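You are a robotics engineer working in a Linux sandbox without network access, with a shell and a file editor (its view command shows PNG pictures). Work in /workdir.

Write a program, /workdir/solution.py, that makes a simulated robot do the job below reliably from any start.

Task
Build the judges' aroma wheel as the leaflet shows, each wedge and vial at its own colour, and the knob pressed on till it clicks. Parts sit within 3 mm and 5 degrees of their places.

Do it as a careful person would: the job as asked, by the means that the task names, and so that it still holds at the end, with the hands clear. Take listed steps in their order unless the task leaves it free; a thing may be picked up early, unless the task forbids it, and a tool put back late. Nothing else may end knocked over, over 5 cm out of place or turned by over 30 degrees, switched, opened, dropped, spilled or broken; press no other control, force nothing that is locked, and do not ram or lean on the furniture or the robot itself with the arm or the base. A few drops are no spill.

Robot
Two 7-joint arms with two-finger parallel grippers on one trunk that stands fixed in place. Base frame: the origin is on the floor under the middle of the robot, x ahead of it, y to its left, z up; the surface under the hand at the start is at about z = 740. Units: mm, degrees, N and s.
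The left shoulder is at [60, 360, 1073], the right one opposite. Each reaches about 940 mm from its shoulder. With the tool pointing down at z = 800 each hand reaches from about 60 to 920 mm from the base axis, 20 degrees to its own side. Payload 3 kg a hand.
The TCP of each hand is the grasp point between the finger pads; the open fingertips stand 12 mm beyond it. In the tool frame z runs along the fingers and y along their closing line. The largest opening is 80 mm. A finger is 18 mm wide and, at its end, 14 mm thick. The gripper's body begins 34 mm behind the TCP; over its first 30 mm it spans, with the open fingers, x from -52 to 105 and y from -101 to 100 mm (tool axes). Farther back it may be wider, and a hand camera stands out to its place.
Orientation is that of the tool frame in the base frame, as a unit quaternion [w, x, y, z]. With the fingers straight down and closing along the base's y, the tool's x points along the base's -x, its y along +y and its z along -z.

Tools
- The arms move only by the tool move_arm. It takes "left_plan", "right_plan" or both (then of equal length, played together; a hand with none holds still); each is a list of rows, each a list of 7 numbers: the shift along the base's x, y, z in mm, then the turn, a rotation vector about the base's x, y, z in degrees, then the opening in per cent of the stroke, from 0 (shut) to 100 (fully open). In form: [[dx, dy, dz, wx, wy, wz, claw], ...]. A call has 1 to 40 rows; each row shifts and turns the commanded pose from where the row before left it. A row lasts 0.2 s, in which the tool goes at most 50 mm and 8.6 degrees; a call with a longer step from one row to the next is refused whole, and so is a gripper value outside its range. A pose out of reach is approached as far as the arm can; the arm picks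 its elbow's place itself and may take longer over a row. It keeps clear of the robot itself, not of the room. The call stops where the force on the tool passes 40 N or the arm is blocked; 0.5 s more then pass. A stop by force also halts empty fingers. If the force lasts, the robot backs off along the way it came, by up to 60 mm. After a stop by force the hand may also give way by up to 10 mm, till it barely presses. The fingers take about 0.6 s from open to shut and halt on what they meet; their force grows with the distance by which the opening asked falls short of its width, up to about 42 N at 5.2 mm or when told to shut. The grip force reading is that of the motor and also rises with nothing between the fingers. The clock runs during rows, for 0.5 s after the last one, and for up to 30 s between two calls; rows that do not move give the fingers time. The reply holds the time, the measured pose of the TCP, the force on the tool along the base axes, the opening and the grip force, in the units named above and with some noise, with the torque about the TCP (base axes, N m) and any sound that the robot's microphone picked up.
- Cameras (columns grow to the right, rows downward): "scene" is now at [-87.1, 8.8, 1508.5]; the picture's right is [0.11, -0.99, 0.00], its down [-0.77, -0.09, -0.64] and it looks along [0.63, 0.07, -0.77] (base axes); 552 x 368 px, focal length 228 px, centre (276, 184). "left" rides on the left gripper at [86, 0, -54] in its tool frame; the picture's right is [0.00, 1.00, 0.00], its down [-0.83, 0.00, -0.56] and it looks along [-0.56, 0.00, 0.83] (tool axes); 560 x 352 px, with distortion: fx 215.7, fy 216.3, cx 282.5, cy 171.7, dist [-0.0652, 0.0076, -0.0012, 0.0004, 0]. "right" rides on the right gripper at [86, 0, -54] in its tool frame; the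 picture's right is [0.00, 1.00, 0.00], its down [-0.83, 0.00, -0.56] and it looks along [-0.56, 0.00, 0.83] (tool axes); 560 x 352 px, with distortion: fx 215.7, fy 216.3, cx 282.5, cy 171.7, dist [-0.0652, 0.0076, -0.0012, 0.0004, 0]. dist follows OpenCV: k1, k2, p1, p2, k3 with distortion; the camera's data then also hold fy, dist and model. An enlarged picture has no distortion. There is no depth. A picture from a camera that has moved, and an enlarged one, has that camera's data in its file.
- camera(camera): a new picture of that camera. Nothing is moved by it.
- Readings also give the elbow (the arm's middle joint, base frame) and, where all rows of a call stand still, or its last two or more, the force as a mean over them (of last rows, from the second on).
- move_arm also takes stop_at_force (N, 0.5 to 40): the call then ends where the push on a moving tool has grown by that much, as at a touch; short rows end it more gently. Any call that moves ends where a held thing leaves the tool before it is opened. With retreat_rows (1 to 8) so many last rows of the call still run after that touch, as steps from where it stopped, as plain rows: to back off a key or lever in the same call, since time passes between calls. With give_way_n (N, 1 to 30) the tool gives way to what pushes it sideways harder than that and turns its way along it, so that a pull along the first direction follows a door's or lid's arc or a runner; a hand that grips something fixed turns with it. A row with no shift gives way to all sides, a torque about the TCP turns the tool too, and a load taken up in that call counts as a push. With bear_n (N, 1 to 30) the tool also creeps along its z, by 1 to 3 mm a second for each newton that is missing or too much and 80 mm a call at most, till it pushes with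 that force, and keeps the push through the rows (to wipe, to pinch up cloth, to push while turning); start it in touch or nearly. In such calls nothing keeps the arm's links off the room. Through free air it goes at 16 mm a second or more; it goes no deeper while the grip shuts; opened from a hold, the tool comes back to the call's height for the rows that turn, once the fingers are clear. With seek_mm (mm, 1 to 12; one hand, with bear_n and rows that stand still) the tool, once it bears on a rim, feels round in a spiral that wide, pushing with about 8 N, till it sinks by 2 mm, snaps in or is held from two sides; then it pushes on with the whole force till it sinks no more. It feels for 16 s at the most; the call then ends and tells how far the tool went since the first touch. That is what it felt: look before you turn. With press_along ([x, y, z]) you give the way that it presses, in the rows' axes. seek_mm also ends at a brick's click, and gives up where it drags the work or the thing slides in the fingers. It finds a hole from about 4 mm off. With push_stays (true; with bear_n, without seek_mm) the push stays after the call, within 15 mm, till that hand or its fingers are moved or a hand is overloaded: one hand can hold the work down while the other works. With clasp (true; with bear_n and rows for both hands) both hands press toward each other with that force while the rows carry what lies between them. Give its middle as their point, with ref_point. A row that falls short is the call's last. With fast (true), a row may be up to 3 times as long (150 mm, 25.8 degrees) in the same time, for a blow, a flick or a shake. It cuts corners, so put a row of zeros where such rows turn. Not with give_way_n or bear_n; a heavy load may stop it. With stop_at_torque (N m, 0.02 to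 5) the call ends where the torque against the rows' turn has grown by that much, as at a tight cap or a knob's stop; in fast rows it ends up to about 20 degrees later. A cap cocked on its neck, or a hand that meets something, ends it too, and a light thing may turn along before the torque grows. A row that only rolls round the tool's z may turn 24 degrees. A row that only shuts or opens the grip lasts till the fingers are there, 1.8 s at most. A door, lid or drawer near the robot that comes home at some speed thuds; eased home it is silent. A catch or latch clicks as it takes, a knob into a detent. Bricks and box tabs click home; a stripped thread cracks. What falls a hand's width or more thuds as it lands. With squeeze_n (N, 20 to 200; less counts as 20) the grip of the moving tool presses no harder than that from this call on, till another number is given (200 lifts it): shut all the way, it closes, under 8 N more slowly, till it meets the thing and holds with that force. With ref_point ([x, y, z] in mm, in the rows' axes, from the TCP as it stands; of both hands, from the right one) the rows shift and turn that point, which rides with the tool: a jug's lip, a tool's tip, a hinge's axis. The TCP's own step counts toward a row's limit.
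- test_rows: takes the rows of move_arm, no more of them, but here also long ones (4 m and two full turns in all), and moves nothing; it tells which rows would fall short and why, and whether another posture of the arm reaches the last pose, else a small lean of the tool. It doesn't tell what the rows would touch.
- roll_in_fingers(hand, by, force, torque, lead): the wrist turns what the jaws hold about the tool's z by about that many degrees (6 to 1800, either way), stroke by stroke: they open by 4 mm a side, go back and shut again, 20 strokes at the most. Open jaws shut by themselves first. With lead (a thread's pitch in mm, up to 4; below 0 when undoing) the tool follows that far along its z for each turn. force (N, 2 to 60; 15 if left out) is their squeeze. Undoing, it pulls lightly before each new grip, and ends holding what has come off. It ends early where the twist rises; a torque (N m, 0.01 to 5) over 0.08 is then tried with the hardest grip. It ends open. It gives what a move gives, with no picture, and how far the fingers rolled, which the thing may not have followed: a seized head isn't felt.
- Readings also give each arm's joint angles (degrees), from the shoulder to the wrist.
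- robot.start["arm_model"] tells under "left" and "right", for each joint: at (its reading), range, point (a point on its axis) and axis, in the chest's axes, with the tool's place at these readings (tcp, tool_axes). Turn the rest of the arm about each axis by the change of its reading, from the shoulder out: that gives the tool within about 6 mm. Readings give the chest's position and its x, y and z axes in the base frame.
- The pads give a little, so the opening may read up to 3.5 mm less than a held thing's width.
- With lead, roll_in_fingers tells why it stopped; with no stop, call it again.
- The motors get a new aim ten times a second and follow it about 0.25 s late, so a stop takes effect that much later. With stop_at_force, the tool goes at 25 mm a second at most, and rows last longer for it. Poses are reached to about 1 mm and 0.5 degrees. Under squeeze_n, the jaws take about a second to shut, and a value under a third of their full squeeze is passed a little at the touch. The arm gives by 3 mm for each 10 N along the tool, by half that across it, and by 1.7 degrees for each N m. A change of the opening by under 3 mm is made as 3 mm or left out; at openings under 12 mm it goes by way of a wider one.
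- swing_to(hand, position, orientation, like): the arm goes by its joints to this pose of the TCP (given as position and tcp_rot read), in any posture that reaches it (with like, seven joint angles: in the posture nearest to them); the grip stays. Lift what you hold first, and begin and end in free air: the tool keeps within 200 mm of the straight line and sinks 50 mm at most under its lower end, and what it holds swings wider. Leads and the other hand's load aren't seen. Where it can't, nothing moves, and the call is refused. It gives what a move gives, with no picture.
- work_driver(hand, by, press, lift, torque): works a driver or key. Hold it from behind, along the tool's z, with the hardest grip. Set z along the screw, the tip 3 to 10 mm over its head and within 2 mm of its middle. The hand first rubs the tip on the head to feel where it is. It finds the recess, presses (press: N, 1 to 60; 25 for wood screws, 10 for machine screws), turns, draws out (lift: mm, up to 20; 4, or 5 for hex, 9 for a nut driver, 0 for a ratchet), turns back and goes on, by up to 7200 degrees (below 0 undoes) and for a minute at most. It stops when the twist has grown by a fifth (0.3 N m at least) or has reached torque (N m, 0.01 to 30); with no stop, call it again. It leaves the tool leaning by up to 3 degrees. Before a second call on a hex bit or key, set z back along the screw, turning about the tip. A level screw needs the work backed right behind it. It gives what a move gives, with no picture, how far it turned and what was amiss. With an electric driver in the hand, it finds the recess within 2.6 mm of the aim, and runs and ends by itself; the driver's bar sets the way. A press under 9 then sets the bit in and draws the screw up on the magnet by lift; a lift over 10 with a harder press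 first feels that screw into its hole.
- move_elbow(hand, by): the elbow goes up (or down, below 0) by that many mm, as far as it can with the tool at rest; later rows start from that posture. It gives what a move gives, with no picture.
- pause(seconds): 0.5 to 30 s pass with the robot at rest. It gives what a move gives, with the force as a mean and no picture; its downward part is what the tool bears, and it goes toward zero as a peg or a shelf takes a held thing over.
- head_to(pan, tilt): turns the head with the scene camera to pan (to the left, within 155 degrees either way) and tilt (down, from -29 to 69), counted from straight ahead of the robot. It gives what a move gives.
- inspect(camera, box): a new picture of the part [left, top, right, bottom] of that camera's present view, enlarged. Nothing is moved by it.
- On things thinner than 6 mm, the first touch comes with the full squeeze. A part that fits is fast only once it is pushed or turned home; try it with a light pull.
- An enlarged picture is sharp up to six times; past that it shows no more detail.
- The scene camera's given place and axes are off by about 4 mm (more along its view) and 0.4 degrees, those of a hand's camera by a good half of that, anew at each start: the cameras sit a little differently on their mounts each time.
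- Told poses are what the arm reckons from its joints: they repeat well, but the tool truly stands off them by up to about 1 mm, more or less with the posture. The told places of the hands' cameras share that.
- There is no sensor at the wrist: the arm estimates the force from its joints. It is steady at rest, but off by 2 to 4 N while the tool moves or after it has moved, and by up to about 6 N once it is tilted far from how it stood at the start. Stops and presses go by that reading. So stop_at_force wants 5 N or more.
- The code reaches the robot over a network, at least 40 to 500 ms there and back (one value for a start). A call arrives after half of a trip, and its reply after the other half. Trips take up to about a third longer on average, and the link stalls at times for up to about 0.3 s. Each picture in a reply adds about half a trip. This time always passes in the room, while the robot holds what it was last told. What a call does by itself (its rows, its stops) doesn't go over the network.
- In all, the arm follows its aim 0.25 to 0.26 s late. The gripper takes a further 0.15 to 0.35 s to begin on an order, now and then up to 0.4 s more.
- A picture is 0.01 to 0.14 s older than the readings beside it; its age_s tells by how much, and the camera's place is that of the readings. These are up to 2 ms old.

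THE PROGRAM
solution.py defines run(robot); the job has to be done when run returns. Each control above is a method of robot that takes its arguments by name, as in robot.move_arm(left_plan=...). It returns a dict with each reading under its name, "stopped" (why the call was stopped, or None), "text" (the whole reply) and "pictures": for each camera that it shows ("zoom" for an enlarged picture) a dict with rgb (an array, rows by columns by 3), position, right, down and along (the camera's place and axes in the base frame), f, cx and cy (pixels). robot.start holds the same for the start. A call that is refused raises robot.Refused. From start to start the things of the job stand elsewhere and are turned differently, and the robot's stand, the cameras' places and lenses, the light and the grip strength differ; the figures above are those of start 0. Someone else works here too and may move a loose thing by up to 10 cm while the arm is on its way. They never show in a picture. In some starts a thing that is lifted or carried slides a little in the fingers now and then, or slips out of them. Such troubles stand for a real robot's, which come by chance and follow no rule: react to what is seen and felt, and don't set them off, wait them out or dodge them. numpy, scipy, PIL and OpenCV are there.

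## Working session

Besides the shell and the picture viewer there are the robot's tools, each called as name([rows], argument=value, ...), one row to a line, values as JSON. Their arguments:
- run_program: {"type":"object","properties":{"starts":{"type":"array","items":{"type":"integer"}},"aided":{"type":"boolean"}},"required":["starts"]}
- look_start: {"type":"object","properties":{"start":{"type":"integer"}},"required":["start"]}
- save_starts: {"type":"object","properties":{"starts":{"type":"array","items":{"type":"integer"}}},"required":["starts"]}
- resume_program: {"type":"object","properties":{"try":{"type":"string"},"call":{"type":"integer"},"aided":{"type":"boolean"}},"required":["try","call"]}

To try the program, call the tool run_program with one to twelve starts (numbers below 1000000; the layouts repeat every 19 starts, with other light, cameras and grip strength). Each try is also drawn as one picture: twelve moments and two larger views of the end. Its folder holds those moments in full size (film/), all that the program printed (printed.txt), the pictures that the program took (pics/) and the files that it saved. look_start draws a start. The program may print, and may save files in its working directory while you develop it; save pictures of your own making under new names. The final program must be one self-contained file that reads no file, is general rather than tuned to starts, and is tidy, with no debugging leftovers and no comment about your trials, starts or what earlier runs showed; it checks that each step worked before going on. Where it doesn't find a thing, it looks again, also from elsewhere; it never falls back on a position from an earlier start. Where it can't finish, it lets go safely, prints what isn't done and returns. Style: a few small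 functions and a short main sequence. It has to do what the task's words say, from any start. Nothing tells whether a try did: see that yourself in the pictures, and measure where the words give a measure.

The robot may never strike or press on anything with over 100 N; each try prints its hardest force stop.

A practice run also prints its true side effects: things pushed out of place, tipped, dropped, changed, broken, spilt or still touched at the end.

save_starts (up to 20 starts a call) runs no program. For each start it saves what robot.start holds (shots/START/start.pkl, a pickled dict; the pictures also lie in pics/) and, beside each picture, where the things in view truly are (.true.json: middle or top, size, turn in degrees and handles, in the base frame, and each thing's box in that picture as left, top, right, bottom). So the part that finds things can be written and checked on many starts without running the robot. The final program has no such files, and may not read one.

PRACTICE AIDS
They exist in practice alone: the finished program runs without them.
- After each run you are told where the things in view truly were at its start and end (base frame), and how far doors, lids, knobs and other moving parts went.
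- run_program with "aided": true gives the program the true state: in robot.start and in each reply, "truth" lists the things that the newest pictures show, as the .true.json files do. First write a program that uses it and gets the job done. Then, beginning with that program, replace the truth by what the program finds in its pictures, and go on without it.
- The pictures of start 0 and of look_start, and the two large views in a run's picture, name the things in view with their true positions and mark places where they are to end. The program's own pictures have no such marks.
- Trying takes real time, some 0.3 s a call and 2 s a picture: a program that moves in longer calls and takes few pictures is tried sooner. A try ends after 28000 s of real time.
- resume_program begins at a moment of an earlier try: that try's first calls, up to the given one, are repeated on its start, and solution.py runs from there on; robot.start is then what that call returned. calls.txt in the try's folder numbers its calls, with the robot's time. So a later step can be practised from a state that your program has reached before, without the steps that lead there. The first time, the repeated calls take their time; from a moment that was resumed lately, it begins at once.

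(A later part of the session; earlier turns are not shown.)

```bash
cd /workdir && ls && wc -l src/* && cat src/a_geo.py src/b_vision.py
```

```text
build.py
data
dev.py
devlib.py
ev.sh
fitlib.py
meas.py
meas2.py
meas3.py
mont.py
pics
runs
shots
solution.py
src
start0
t1.py
t10.py
t11.py
t12.py
t13.py
t14.py
t15.py
t16.py
t2.py
t3.py
t4.py
t5.py
t6.py
t7.py
t8.py
t9.py
tab.py
view.py
  155 src/a_geo.py
  147 src/b_vision.py
   80 src/c_find.py
  118 src/d_arm.py
  106 src/e_plan.py
  316 src/f_job.py
   62 src/z_debug.py
  984 total
import collections
import functools
import itertools

import cv2
import numpy as np
from scipy.ndimage import gaussian_filter1d, map_coordinates, maximum_filter
from scipy.spatial import ConvexHull
from scipy.spatial.transform import Rotation

TABLE = 740.0
COLOURS = ("purple", "red", "yellow", "green", "brown")    # anticlockwise round the base
FLOOR, PLATE, SOCKET_AT = 14.0, 10.0, 63.0                 # pocket floor, wedge plate, socket radius


# ---------------------------------------------------------------- geometry

def frame(at=(0, 0, 0), yaw=0.0, pitch=0.0, roll=0.0):
    T = np.eye(4)
    T[:3, :3] = Rotation.from_euler("ZYX", [yaw, pitch, roll], degrees=True).as_matrix()
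    T[:3, 3] = at
    return T


def moved(T, by):
    return frame(by) @ T


def carry(T, points):
    return np.asarray(points, float) @ T[:3, :3].T + T[:3, 3]


def heading(v):
    return np.degrees(np.arctan2(v[1], v[0]))


def wrap(angle):
    return (angle + 180) % 360 - 180


def arc(radius, z, at=(0, 0), span=(0, 360), n=37):
    a = np.radians(np.linspace(*span, n))
    return np.c_[at[0] + radius * np.cos(a), at[1] + radius * np.sin(a), np.full(n, z)]


def lathe(*profile):
    return np.vstack([arc(radius, z)[:-1] for z, radius in profile])


def block(xs, ys, zs):
    return np.array(list(itertools.product(xs, ys, zs)), float)


def samples(a, b, step):
    n = int(np.ceil(np.linalg.norm(b - a) / step))
    return a + np.outer((np.arange(n) + 0.5) / n, b - a)


class Shape:
    """A union of convex solids with painted lines.

    The first `tinted` solids carry its colour, the first `drawn` show their edges, and its `skin` is clear.
    """

    def __init__(self, solids, lines=(), tinted=None, drawn=None, step=3.0, skin=0.3):
        hulls = [ConvexHull(s) for s in solids]
        self.solids, self.tinted, self.skin = solids, solids[:tinted], skin
        self.planes = [np.unique(h.equations.round(5), axis=0) for h in hulls]
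        sides = [(a, b, np.zeros(3), np.zeros(3)) for line in lines for a, b in zip(line, line[1:])]
        for h in hulls[:drawn]:
            for i, k in itertools.product(range(len(h.simplices)), range(3)):
                n, m = h.equations[i, :3], h.equations[h.neighbors[i, k], :3]
                if i < h.neighbors[i, k] and n @ m < 0.9999:
                    sides.append((*h.points[np.delete(h.simplices[i], k)], n, m))
        self.edges = np.array([(p, (b - a) / np.linalg.norm(b - a), n, m)
                               for a, b, n, m in sides for p in samples(a, b, step)])
        self.points = np.vstack([*solids, self.edges[:, 0]])
        self.core = np.vstack([s.mean(0) + k * (s[::1 + len(s) // 30] - s.mean(0)) for s in self.tinted for k in (0.5, 0.8)])
        self.middle = np.mean([np.vstack(self.tinted).min(0), np.vstack(self.tinted).max(0)], 0)
        self.radius = np.linalg.norm(self.points - self.middle, axis=1).max()

    def entry(self, T, starts, ways, inset=0.0):
        """How far along each ray (in lengths of its way) the shape begins; inf for a miss."""
        starts, ways = carry(np.linalg.inv(T), starts), ways @ T[:3, :3]
        first = np.full(len(ways), np.inf)
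        for planes in self.planes:
            rate = ways @ planes[:, :3].T + 1e-9
            t = -(starts @ planes[:, :3].T + planes[:, 3] + inset) / rate
            near, far = np.where(rate < 0, t, 0).max(1), np.where(rate > 0, t, np.inf).min(1)
            first = np.where(near < far, np.minimum(first, near), first)
        return first

    def outline(self, T, eye, others=()):
        """Points and directions of the edges that can be seen from the eye."""
        p, way, n, m = self.edges.transpose(1, 0, 2)
        sight = carry(np.linalg.inv(T), eye) - p
        front, back = (n * sight).sum(1) >= 0, (m * sight).sum(1) >= 0
        keep = (front != back) | (front & ((n * m).sum(1) < 0.6))
        p, way = carry(T, p[keep]), way[keep] @ T[:3, :3].T
        for shape, where in [(self, T), *others]:
            keep = shape.entry(where, eye, p - eye, shape.skin) > 1
            p, way = p[keep], way[keep]
        return p, way


def wedge_shape():
    rim = np.vstack([arc(99.2, 0, (-SOCKET_AT, 0), (-34.7, 34.7), 13), [[-50.4, 6.4, 0], [-50.4, -6.4, 0]]])
    return Shape([np.vstack([rim, rim + [0, 0, PLATE]]), lathe((PLATE, 17), (29, 17))], [arc(13.5, 29)])


def base_shape():
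    lines = [arc(4.5, 59, n=13)]
    for a in range(0, 360, 72):
        lines.append(arc(16, FLOOR, arc(64, 0, span=(a, a), n=1)[0], n=25))
        inner, outer = (arc(r, 20.5, span=(a - 30, a + 30), n=21) for r in (103.7, 112.5))
        lines += [np.vstack([outer[:1], inner, outer[-1:]]), outer]
    return Shape([lathe((0, 113), (FLOOR, 113)), lathe((FLOOR, 6), (58, 6))], lines, drawn=0, step=5)


@functools.cache
def hand_shape(opening, whole=True):
    """The gripper in the tool frame; the whole of it includes the camera and the wrist."""
    g = opening / 2
    boxes = [((-9, 9), (s * g, s * (g + wide)), zs) for s in (1, -1) for wide, zs in ((14, (-8, 12)), (24, (-34, -8)))]
    boxes += [((-20, 20), (-101, 101), (-34, -50)), ((-28, 28), (-101, 101), (-55, -110)),
              ((-53, -28), (-18, 18), (-44, -84)), ((80, 110), (-22, 22), (-58, -85))]
    solids = [block(*(np.linspace(a, b, 2 + int(abs(b - a) / 19)) for a, b in box)) for box in boxes]
    return Shape(solids + [lathe((-110, 50), (-150, 90), (-260, 90))] if whole else solids[:5], step=100)


PAD = np.array([(6.5, 13, 11.4), (6.5, 0, 11.4), (2.2, 0, 12.2), (-2.3, 0, 12.2), (-7, 0, 11.3), (-9, 0, 5.9),
                (-8.7, 0, -5.3), (-8.7, 9, -5.3)])
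OPEN_PADS = Shape([block((-20, 20), (-101, 101), (-34, -50))],
                  [(PAD + [0, 40, 0]) * [1, s, 1] for s in (1, -1)], drawn=0, step=0.7)
SHEET = np.array([[0, -209, 1], [0, 209, 1], [152, 209, 263], [152, -209, 263], [0, -209, 1]], float)
SHAPES = {
    "base": base_shape(),
    "wedge": wedge_shape(),
    "hub": Shape([lathe((0, 27), (4.6, 27)), lathe((4.6, 14), (20, 14))], [arc(7.2, 20, n=19)]),
    "knob": Shape([lathe((0, 13.3), (5, 13.5), (20, 8.5)), lathe((10, 10.5), (38, 7.8)),
                   lathe((32, 7.5), (43, 15), (55.5, 15), (59, 12.5), (60, 10))], [arc(6.5, 0, n=19)], step=2),
    "vial": Shape([lathe((45.8, 10.8), (62, 10.8)), lathe((0.9, 10.8), (45.8, 11)), lathe((2, 9.25), (37.5, 9.25))],
                  tinted=1, step=2, skin=2.2),
    "rack": Shape([block((-130, 130), (-22, 22), (0, 22))],
                  [arc(12, 22, (x, 0), n=13) for x in range(-104, 105, 52)], step=6),
    "leaflet": Shape([np.vstack([SHEET, SHEET * [1.3, 1, 0]])], [SHEET], drawn=0, step=10),
}


def kind(name):
    return name.split()[-1]


def shape_of(name):
    return SHAPES[kind(name)]


# ---------------------------------------------------------------- vision

HUES = {"purple": (-81, 18), "red": (-3, 9), "yellow": (50, 9), "green": (133, 22), "brown": (19, 5),
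        "hub": (48, 14), "knob": (36, 7), "rack": (28, 5)}


class View:
    """An undistorted picture with its camera."""

    def __init__(self, picture, pose=None, blind=()):
        self.pose = frame(picture["position"]) if pose is None else pose
        if pose is None:
            self.pose[:3, :3] = Rotation.from_matrix(np.c_[picture["right"], picture["down"], picture["along"]]).as_matrix()
        self.axes, self.eye = self.pose[:3, :3].T, self.pose[:3, 3]
        self.f, self.centre = picture["f"], np.array([picture["cx"], picture["cy"]]) - 0.5
        self.rgb = np.array(picture["rgb"], np.float32)
        self.blind = list(blind)    # shapes that hide part of the picture
        self.tint, self.edge_maps = functools.cache(self.tint), functools.cache(self.edge_maps)

    def project(self, points):
        p = (np.atleast_2d(points) - self.eye) @ self.axes.T
        return self.centre + self.f * p[..., :2] / np.maximum(p[..., 2:], 1)

    def lift(self, pixel, z):
        """The point at height z that the pixel shows."""
        way = np.r_[(np.asarray(pixel) - self.centre) / self.f, 1] @ self.axes
        return self.eye + way * (z - self.eye[2]) / min(way[2], -1e-3)

    def scale(self, point):
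        return self.f / max((point - self.eye) @ self.axes[2], 1)

    def shows(self, points, margin=2):
        uv = self.project(points)
        return ((uv > margin) & (uv < np.array(self.rgb.shape[1::-1]) - 1 - margin)).all(1)

    def read(self, image, points, *layer):
        u, v = self.project(points).round().astype(int).transpose(-1, *range(points.ndim - 1))
        return image[(*layer, v.clip(0, len(self.rgb) - 1), u.clip(0, self.rgb.shape[1] - 1))]

    def tint(self, name):
        """How well each pixel has the thing's colour, with the table taken as white."""
        light = self.rgb.sum(2)
        grey = np.ptp(self.rgb, axis=2) < 0.12 * light
        white = np.median(self.rgb[grey & (light >= np.percentile(light[grey], 70))], axis=0)
        hsv = cv2.cvtColor(cv2.GaussianBlur(self.rgb, (0, 0), 0.8) / white.astype(np.float32), cv2.COLOR_RGB2HSV)
        hue, width = HUES[name.split()[0]]
        return np.clip(2 - abs(wrap(hsv[..., 0] - hue)) / width, 0, 1) * np.clip(hsv[..., 1] * 10 - 0.8, 0, 1)

    def edge_maps(self, blur):
        """Edge strength, from 0 to 1, for eight directions of the normal."""
        smooth = cv2.GaussianBlur(self.rgb, (0, 0), blur)
        gy, gx = np.gradient(smooth * blur, axis=(0, 1))
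        slopes = np.stack([np.linalg.norm(gx * np.cos(a) + gy * np.sin(a), axis=2) for a in np.arange(8) * np.pi / 8])
        maps = np.maximum(slopes - np.roll(slopes, 4, axis=0), 0) / (slopes.max(0) + 6)
        maps[:, [0, -1]] = maps[:, :, [0, -1]] = 0.2
        return maps


def in_sight(view, shape, T, others):
    """The share of the shape's outline that the picture shows."""
    seen = shape.outline(T, view.eye, [*others, *view.blind])[0]
    return view.shows(seen).sum() / len(shape.outline(T, view.eye)[0])


def nearest_edges(view, points, ways, window):
    """For each model point: its pixel, the normal there, the shift to the picture's edge, its strength."""
    uv = view.project(points)
    normal = (view.project(points + 0.1 * ways) - uv)[:, ::-1] * [1, -1]
    normal /= np.linalg.norm(normal, axis=1, keepdims=True) + 1e-9
    steps = np.arange(-np.ceil(2 * window) - 3, np.ceil(2 * window) + 3.1, 0.5)
    at = (uv[:, None] + steps[:, None] * normal[:, None]).transpose(2, 0, 1)[::-1]
    colours = np.stack([map_coordinates(view.rgb[..., k], at, order=1, mode="nearest") for k in range(3)], -1)
    slope = np.linalg.norm(gaussian_filter1d(colours, 1.6, axis=1, order=1), axis=2) * 2
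    peaks = np.where(slope >= maximum_filter(slope, (1, 3)), slope, 0)
    k = (np.sqrt(peaks) * np.exp(-0.5 * (steps / window) ** 2))[:, 1:-1].argmax(1) + 1
    a, b, c = (slope[np.arange(len(k)), k + i] for i in (-1, 0, 1))
    return uv, normal, steps[k] + 0.25 * (a - c) / np.minimum(a - 2 * b + c, -1e-6), b


def twisted(T, twist, pivot):
    """T shifted (mm) and turned (degrees) by the twist, which is given in the pivot's frame."""
    step = frame(twist[:3])
    step[:3, :3] = Rotation.from_rotvec(twist[3:], degrees=True).as_matrix()
    return pivot @ step @ np.linalg.inv(pivot) @ T


def refine(view, shape, T, spread, others=(), reach=4.0, pivot=None):
    """Fit the shape's edges to the picture. Returns the pose and the share of edges that were found."""
    pivot = frame(carry(T, shape.middle)) if pivot is None else pivot
    scale, twist = view.scale(carry(T, shape.middle)), np.zeros(6)
    fine = max(0.8, 0.35 * scale)
    for window in np.geomspace(max(reach * scale, fine), fine, 6):
        now = twisted(T, twist, pivot)
        points, ways = shape.outline(now, view.eye, [*others, *view.blind])
        inside = view.shows(points)
        if inside.sum() < 12:
            return T, 0.0
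        points, ways = points[inside], ways[inside]
        uv, normal, shift, strength = nearest_edges(view, points, ways, window)
        J = np.stack([((view.project(carry(twisted(np.eye(4), d, pivot), points)) - uv) * normal).sum(1)
                      for d in 0.01 * np.eye(6)], 1) / 0.01
        step = np.zeros(6)
        for soft in (1.5, 1, 0.6, 0.5):
            weight = np.minimum(strength / 8, 1) / (1 + ((shift - J @ step) / (soft * window)) ** 2) ** 2
            weight *= 60 / len(shift) / fine ** 2
            prior = 1 / np.square(spread)
            step = np.linalg.solve(J.T @ (J * weight[:, None]) + np.diag(prior), J.T @ (weight * shift) - prior * twist)
        twist += step
    found = (abs(shift - J @ step) < 1.3 * fine) * np.clip(strength / 3 - 0.6, 0, 1)
    return twisted(T, twist, pivot), found.mean()


def slide(view, name, T, reach, others=(), count=150):
    """Try level shifts of the pose within reach. Returns the best score and pose."""
    shape, middle = shape_of(name), carry(T, shape_of(name).middle)
    points, ways = shape.outline(T, view.eye, [*others, *view.blind])
    if len(points) < 12:
        return 0.0, T
    points, ways = points[::1 + len(points) // count], ways[::1 + len(points) // count]
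    grid = np.linspace(-reach, reach, 2 * min(int(reach / 1.5), 10) + 1)
    shifts, score = block(grid, grid, (0,))[:, None], 1
    if name.split()[0] in HUES:
        out = points[::2] + 5 * (points[::2] - middle) / np.linalg.norm(points[::2] - middle, axis=1)[:, None]
        out = out[np.isinf(shape.entry(T, view.eye, out - view.eye))]
        core = carry(T, shape.core[::1 + 2 * len(shape.core) // count])
        inner, outer = (view.read(view.tint(name), p + shifts).sum(1) / max(len(p), 1) for p in (core, out))
        best = np.argsort(0.5 * outer - inner)[:120]
        shifts, score = shifts[best], np.maximum(inner - 0.5 * outer, 0)[best]
    bins = np.round(heading((view.project(points + 0.1 * ways) - view.project(points)).T) / 22.5 + 4).astype(int) % 8
    blur = 0.7 * np.ptp(grid[:2]) * view.scale(middle)
    score = score * view.read(view.edge_maps(1 if blur < 1.5 else 2 if blur < 3 else 4), points + shifts, bins).mean(1)
    return score.max(), moved(T, shifts[score.argmax(), 0])


def blobs(view, name, z, others):
    """Points at height z where the picture shows the thing's colour in a patch of its size, best first."""
    tint = view.tint(name).copy()
    for shape, T in others:
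        for solid in shape.solids:
            cv2.fillConvexPoly(tint, cv2.convexHull(view.project(carry(T, solid)).clip(-4000, 4000).astype(np.int32)), 0)
    size = 0.3 * np.ptp(np.vstack(shape_of(name).tinted), axis=0)[:2].prod() ** 0.5
    size *= view.scale(view.lift(np.array(view.rgb.shape[1::-1]) / 2, z))
    heat = cv2.GaussianBlur(tint, (0, 0), size) - 0.5 * cv2.GaussianBlur(tint, (0, 0), 3 * size)
    v, u = np.nonzero((heat > 0.1) & (heat == maximum_filter(heat, int(3 * size) + 1)))
    return [view.lift((u[k], v[k]), z) for k in np.argsort(-heat[v, u])]
```

```bash
cd /workdir && cat src/c_find.py src/d_arm.py src/e_plan.py
```

```text
# ---------------------------------------------------------------- finding things

UPRIGHT = np.eye(4)
RESTS = {    # the ways a thing can rest on the table, the turns to try for each, and how likely it is
    "wedge": [(UPRIGHT, range(0, 360, 12), 1)],
    "hub": [(UPRIGHT, [0], 1)],
    "knob": [(frame((0, 0, 13.4), pitch=88.3), range(0, 360, 15), 1), (UPRIGHT, [0], 1)],
    "vial": [(UPRIGHT, [0], 1), (frame((0, 0, 10.8), pitch=89.7), range(0, 360, 15), 0.7)],
    "rack": [(UPRIGHT, range(0, 180, 5), 1)],
}
ON_TABLE = (20, 20, 0.5, 0.1, 0.1, 15)    # how far a fit may shift and turn a resting thing
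ANY_WAY = (3, 3, 3, 3, 3, 3)
FAIR, SURE = 0.24, 0.5                    # scores of a match


def placed(world, *without):
    return [(shape_of(name), T) for name, T in world.items() if name not in without]


def in_rack(name, T, world):
    if kind(name) != "vial" or T[2, 2] < 0.9 or "rack" not in world:
        return False
    return (abs(carry(np.linalg.inv(world["rack"]), T[:3, 3])[:2]) < (120, 18)).all()


def overlaps(name, T, world):
    """Whether the thing would stand where another one is."""
    core = carry(T, shape_of(name).core)
    return any(np.isfinite(shape.entry(where, core, core * 0 + [0, 0, 1], inset=1)).mean() > 0.3
               for shape, where in placed(world, name))


def match(view, name, T, others, reach, spread=ON_TABLE):
    """Fit the thing near the given pose. Returns the score and the pose."""
    T = slide(view, name, T, reach, others)[1]
    T, found = refine(view, shape_of(name), T, spread, others, reach=2.5)
    return found * slide(view, name, T, 0, others)[0] * min(in_sight(view, shape_of(name), T, others) / 0.55, 1) ** 2, T


def search(view, name, world):
    """The best pose for the thing anywhere in this picture, and its score."""
    shape, others, best = shape_of(name), placed(world, name), (0.0, None)
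    reach = 0.45 * shape.radius
    for rest, turns, odds in RESTS[kind(name)]:
        middle = carry(rest, shape.middle)
        spots = [at * [1, 1, 0] + [0, 0, TABLE] for at in blobs(view, name, TABLE + middle[2], others)]
        for spot in [at for at in spots if (abs(at - world["base"][:3, 3]) < (400, 700, 99)).all()][:4]:
            if best[0] > odds * SURE:
                break
            poses = [frame(spot, turn) @ moved(rest, -middle * [1, 1, 0]) for turn in turns]
            trials = sorted((slide(view, name, T, reach, count=60) for T in poses), key=lambda t: -t[0])
            for _, T in trials[:4]:
                T = slide(view, name, T, reach, others)[1]
                score, T = match(view, name, moved(T, (0, 0, 5 * in_rack(name, T, world))), others, 8)
                if odds * score > best[0] and not overlaps(name, T, world):
                    best = odds * score, T
    return best


def find_base(view):
    """The base is where the five colours lie round a centre, inside and on the rim."""
    tints = [cv2.GaussianBlur(view.tint(c), (0, 0), 1) for c in COLOURS]
    centres = block(np.arange(300, 950, 5), np.arange(-500, 500, 5), (TABLE,))
    best = -1.0, None
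    for turn in range(0, 360, 6):
        marks = [carry(frame(yaw=turn + 72 * k), [[64, 0, FLOOR], [102, 37, 20], [102, -37, 20]]) for k in range(5)]
        score = np.prod([view.read(t, centres[:, None] + m) @ [0.6, 0.2, 0.2] for t, m in zip(tints, marks)], axis=0)
        if score.max() > best[0]:
            best = score.max(), frame(centres[score.argmax()], turn)
    return best[1]


def find_leaflet(view, base):
    """The leaflet leans behind the base and faces the robot."""
    trials = [slide(view, "leaflet", frame(base[:3, 3] + [x, y, 0], turn), 60)
              for x in (170, 290) for y in (-120, 0, 120) for turn in range(-18, 19, 4)]
    fits = [match(view, "leaflet", T, (), 15) for _, T in sorted(trials, key=lambda t: -t[0])[:4]]
    return max(fits, key=lambda f: f[0])[1]


# ---------------------------------------------------------------- the arms

DOWN = frame(pitch=180)
HOME_JOINTS = [-35, -33, 0, 153, 0, 45, -35]
WIDE, NEAR, FINGERS = [0, 0, 560, 352], [80, 50, 480, 300], [150, 200, 410, 350]    # parts of a hand's picture


def raised(T, by):
    return moved(T, (0, 0, by))


def apart(A, B):
    """Distance and angle between two poses."""
    return np.linalg.norm((A - B)[:3, 3]), np.degrees(Rotation.from_matrix(A[:3, :3] @ B[:3, :3].T).magnitude())


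class Arm:
    def __init__(self, robot, side):
        self.robot, self.side, self.sign = robot, side, 1 if side == "left" else -1
        self.shoulder = np.array([60, 360 * self.sign, 1073])
        self.home = frame((400, 600 * self.sign, 1080), pitch=-20) @ DOWN
        self.asked, self.camera = 80, None
        self.read(robot.start)

    def read(self, reply):
        w, *xyz = reply[self.side + "_tcp_rot"]
        self.pose = frame(reply[self.side + "_position"])
        self.pose[:3, :3] = Rotation.from_quat([*xyz, w]).as_matrix()
        self.opening, self.joints = reply[self.side + "_opening"], reply[self.side + "_joint angles"]
        return reply

    def strain(self, poses):
        """How awkward each pose is for the arm; inf where it is out of reach."""
        x, y, z = np.einsum("...i,...ij->j...", self.shoulder - poses[..., :3, 3], poses[..., :3, :3])
        across, along = np.hypot(x, y) - 88, z + 207
        span = np.hypot(across, along)
        roll = abs(wrap(np.degrees(np.arctan2(y, x)) + 45 * self.sign))
        bend = 78 + np.degrees(np.arctan2(along, across) - np.arccos(np.clip((47520 + span ** 2) / (786 * span), -1, 1)))
        lean = np.degrees(np.arccos(np.clip(-poses[..., 2, 2], -1, 1)))
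        cost = (lean / 25) ** 2 + (roll / 125) ** 4 + np.maximum(span - 660, 280 - span).clip(0) / 15
        return np.where((span > 240) & (span < 708) & (roll < 150) & (bend > 4) & (lean < 56), cost, np.inf)

    def between(self, start, goal, step):
        """Poses from start to goal, turning the way that the wrist allows."""
        ends = np.array([[*T[:3, 3], *Rotation.from_matrix((T @ DOWN)[:3, :3]).as_euler("ZYX", degrees=True)]
                         for T in (start, goal)])
        middle = heading((ends[:, :3] - self.shoulder).T) - 45 * self.sign
        ends[:, 3] = middle + wrap(ends[:, 3] - middle)
        way = ends[1] - ends[0]
        n = int(max(np.linalg.norm(way[:3]) / step, 1.05 * np.linalg.norm(way[3:]) / 8.2)) + 1
        return [frame(p[:3], *p[3:]) @ DOWN for p in np.linspace(*ends, n + 1)]

    def rows(self, poses):
        poses = np.array(poses)
        turns = Rotation.from_matrix(poses[1:, :3, :3] @ poses[:-1, :3, :3].transpose(0, 2, 1)).as_rotvec(degrees=True)
        return np.c_[np.diff(poses[:, :3, 3], axis=0), turns, np.full(len(turns), self.asked / 0.8)].tolist()

    def path(self, goals, step):
        return [T for a, b in zip([self.pose, *goals], goals) for T in self.between(a, b, step)]

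    def can(self, *goals):
        poses = [self.pose]
        for goal in goals:
            poses += self.between(poses[-1], goal, 2000)[::-6][::-1]
        try:
            text = self.robot.test_rows(**{self.side + "_plan": self.rows(poses)})["text"]
            if "short" in text: note(len(poses), text[:300], self.joints, *[twist_of(T @ DOWN) for T in goals[1::3]])  #D
            return "short" not in text
        except self.robot.Refused:
            return False

    def move(self, *goals, step=45, **options):
        """Go through the goals. Returns whether the arm got there without a stop."""
        rows = self.rows(self.path(goals, step) + [goals[-1]])
        for k in range(0, len(rows), 40):
            reply = self.read(self.robot.move_arm(**{self.side + "_plan": rows[k:k + 40]}, **options))
            note("  move", self.side, len(rows), options, self.pose[:3, 3], reply)  #D
            if reply["stopped"]:
                return False
        return True

    def stay(self, rows, **options):
        reply = self.read(self.robot.move_arm(**{self.side + "_plan": self.rows([self.pose] * (rows + 1))}, **options))
        note("  stay", self.side, self.asked, options, self.pose[:3, 3], self.opening, reply)  #D
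        return reply

    def raise_elbow(self):
        """The elbow drifts aside on long ways; bring it back up."""
        if abs(self.joints[2]) < 22:
            return
        if apart(self.pose, self.home)[0] > 20:
            reply = self.read(self.robot.move_elbow(hand=self.side, by=300))
        else:
            *xyz, w = Rotation.from_matrix(self.home[:3, :3]).as_quat().tolist()
            reply = self.read(self.robot.swing_to(hand=self.side, position=self.home[:3, 3].tolist(), orientation=[w, *xyz],
                                                  like=HOME_JOINTS))
        note("  elbow", self.side, self.pose[:3, 3], reply)  #D

    def grip(self, opening):
        self.asked = opening
        self.stay(2)

    def look(self, box):
        picture = self.robot.inspect(camera=self.side, box=box)["pictures"]["zoom"]
        return View(picture, self.pose @ self.camera, [(hand_shape(round(self.opening), False), self.pose)])

    def calibrate(self):
        """Measure how the camera sits on the hand by the open finger pads. Returns whether they were seen."""
        if self.opening < 79: self.grip(80)  #D
        view = View(self.robot.inspect(camera=self.side, box=FINGERS)["pictures"]["zoom"])
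        fits = [refine(view, OPEN_PADS, raised(self.pose, z), (2, 2, 2.5, 0.3, 0.3, 0.3), reach=3, pivot=view.pose)
                for z in (0, -4, 4)]
        seen, found = max(fits, key=lambda f: f[1])
        self.camera = np.linalg.inv(seen) @ view.pose
        note("camera", self.side, self.camera[:3, 3], found)  #D
        return found > 0.75


# ---------------------------------------------------------------- planning

GRIPS = {    # height of the grip on the part, its width there, and how deep the part goes into its seat
    "wedge": (26, 34, 7), "hub": (21, 28, 35), "knob": (50, 30, 15), "vial": (55, 22, 20)}
SPINS, TIPS = np.arange(0, 360, 10), np.arange(-130, 131, 10)
GRASPS = np.array([[frame(yaw=spin, pitch=tip) @ DOWN for tip in TIPS] for spin in SPINS])
SLACK, HOVER = 14, 85    # how much wider than a part the fingers open; height of a look before a grasp
CELL, CORNER = 2.0, np.array([-200, -1100])


def relief(world, margin):
    """A height map of the table and its things, all grown by the margin."""
    heights = np.full((800, 1100), TABLE + 2, np.float32)
    for name, T in world.items():
        grown = max(margin, 25) if name == "leaflet" else margin
        extent = (carry(T, shape_of(name).points)[:, :2] - CORNER) / CELL
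        low, high = (np.clip(e, 0, heights.shape).astype(int) for e in (extent.min(0) - grown, extent.max(0) + grown))
        cells = np.mgrid[low[0]:high[0], low[1]:high[1]].reshape(2, -1)
        starts = np.c_[(cells.T + 0.5) * CELL + CORNER, np.full(cells.shape[1], 1200)]
        top = 1200 - shape_of(name).entry(T, starts, starts * 0 + [0, 0, -1], inset=-grown)
        heights[tuple(cells)] = np.maximum(heights[tuple(cells)], top)
    return heights


def headroom(heights, points, poses):
    """For each pose, how far the points stay above the height map."""
    x, y, z = (poses[:, :3, :3] @ points.T + poses[:, :3, 3:]).transpose(1, 0, 2)
    i, j = (((v - c) / CELL).astype(int).clip(0, n - 1) for v, c, n in zip((x, y), CORNER, heights.shape))
    return (z - heights[i, j]).min(1)


def grasps(name, T):
    """Tool poses that take the part across its round neck, by spin about its axis and tip about the closing line."""
    poses = T @ frame((0, 0, GRIPS[kind(name)][0])) @ GRASPS
    poses[..., 2, 3] = poses[..., 2, 3].clip(TABLE + 17.5)
    return poses


def grasp_costs(arms, maps, name, T):
    """The cost of each grasp of the part at pose T, for each arm."""
    poses = grasps(name, T)
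    hovers = poses + raised(np.eye(4), HOVER) - np.eye(4)
    costs = np.array([np.maximum(arm.strain(poses), arm.strain(hovers)) for arm in arms])
    costs[:, abs(poses[..., 2, 1]) > 0.15] = np.inf
    some = np.isfinite(costs).any(0)
    hand = hand_shape(GRIPS[kind(name)][1] + SLACK).points
    for heights, penalty in maps:
        costs[:, some] += np.where(headroom(heights, hand, poses[some]) < 0, penalty, 0)
    return costs


def stopovers(world, heights, name, room):
    """Poses on free spots of the table in which the part can be set down to be taken anew."""
    T, base = world[name], world["base"][:3, 3]
    spots = block(base[0] + np.arange(-270, 100, 60), base[1] + np.arange(-480, 481, 60), (TABLE,))
    disc = np.vstack([arc(r, 5) for r in np.arange(0, room, 15)])
    spots = spots[headroom(heights, disc, np.array([frame(s) for s in spots])) > 0]
    spots = spots[np.argsort(np.linalg.norm(spots - (T[:3, 3] + base - [200, 0, 0]) / 2, axis=1))[:16:2]]
    rests = [frame(yaw=turn) for turn in range(0, 360, 60)] if kind(name) == "wedge" else [UPRIGHT]
    if T[2, 2] < 0.7:
        rests += [frame(yaw=turn) @ rest @ frame((0, 0, -30)) for turn in range(0, 360, 60)
                  for rest, _, _ in RESTS[kind(name)] if rest[2, 2] < 0.7]
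    return [moved(rest, spot) for spot in spots for rest in rests]


Move = collections.namedtuple("Move", "arm pick stop spin final")


def plan(arms, world, name, seat, luck=None):
    """The first move of the cheapest way to the seat (with none, to a free spot), by up to two stopovers."""
    others = {other: T for other, T in world.items() if other != name}
    maps = [(relief(others, margin), penalty) for margin, penalty in ((3.5, np.inf), (10, 2), (22, 1))]
    stops = stopovers(world, maps[1][0], name, 130) if seat is None else [*stopovers(world, maps[1][0], name, 85), seat]
    if not stops:
        return None
    here = grasp_costs(arms, maps, name, world[name])
    here += [np.einsum("...ij,ij", grasps(name, world[name])[..., :3, :3], arm.pose[:3, :3]) / -8 for arm in arms]
    here += 0 if luck is None else luck.uniform(0, 3, here.shape) + luck.uniform(0, 4, (2, 1, 1))
    costs = np.array([grasp_costs(arms, maps, name, T) for T in stops])
    spins = costs.argmin(2) if kind(name) != "wedge" else None
    if spins is not None:
        costs = costs.min(2, keepdims=True)
    onward = np.zeros(len(stops))
    if seat is not None:
        costs[-1][..., abs(TIPS) > 30] = np.inf
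        links = np.array([(costs + c).min((1, 2, 3)) for c in costs]) + 4
        onward = (links + np.r_[links[-1, :-1], 0]).min(1)
        onward[-1] = 0
    total = here + costs + onward[:, None, None, None]
    if np.isinf(total.min()):
        return None
    stop, a, spin, tip = np.unravel_index(total.argmin(), total.shape)
    turn = frame(yaw=0 if spins is None else SPINS[spins[stop, a, tip]] - SPINS[spin])
    note("plan", name, arms[a].side, "cost", total.min(), "tip", TIPS[tip], "to", stops[stop][:3, 3], stops[stop][2, 2])  #D
    return Move(arms[a], grasps(name, world[name])[spin, tip], stops[stop], turn, stops[stop] is seat)


def route(arm, world, start, goal, load=None):
    """Up, across and down from start to goal, clear of the things with the hand and its load."""
    points = hand_shape(80).points if load is None else np.vstack([hand_shape(40).points, load])
    poses = np.array(arm.between(start, goal, 10))
    lack = -headroom(np.maximum(relief(world, 12), TABLE + 72), points, poses)
    level = (poses[:, 2, 3] + lack)[lack > 0].max(initial=0)
    return [raised(T, level - T[2, 3]) for T in (start, goal) if T[2, 3] < level]
```

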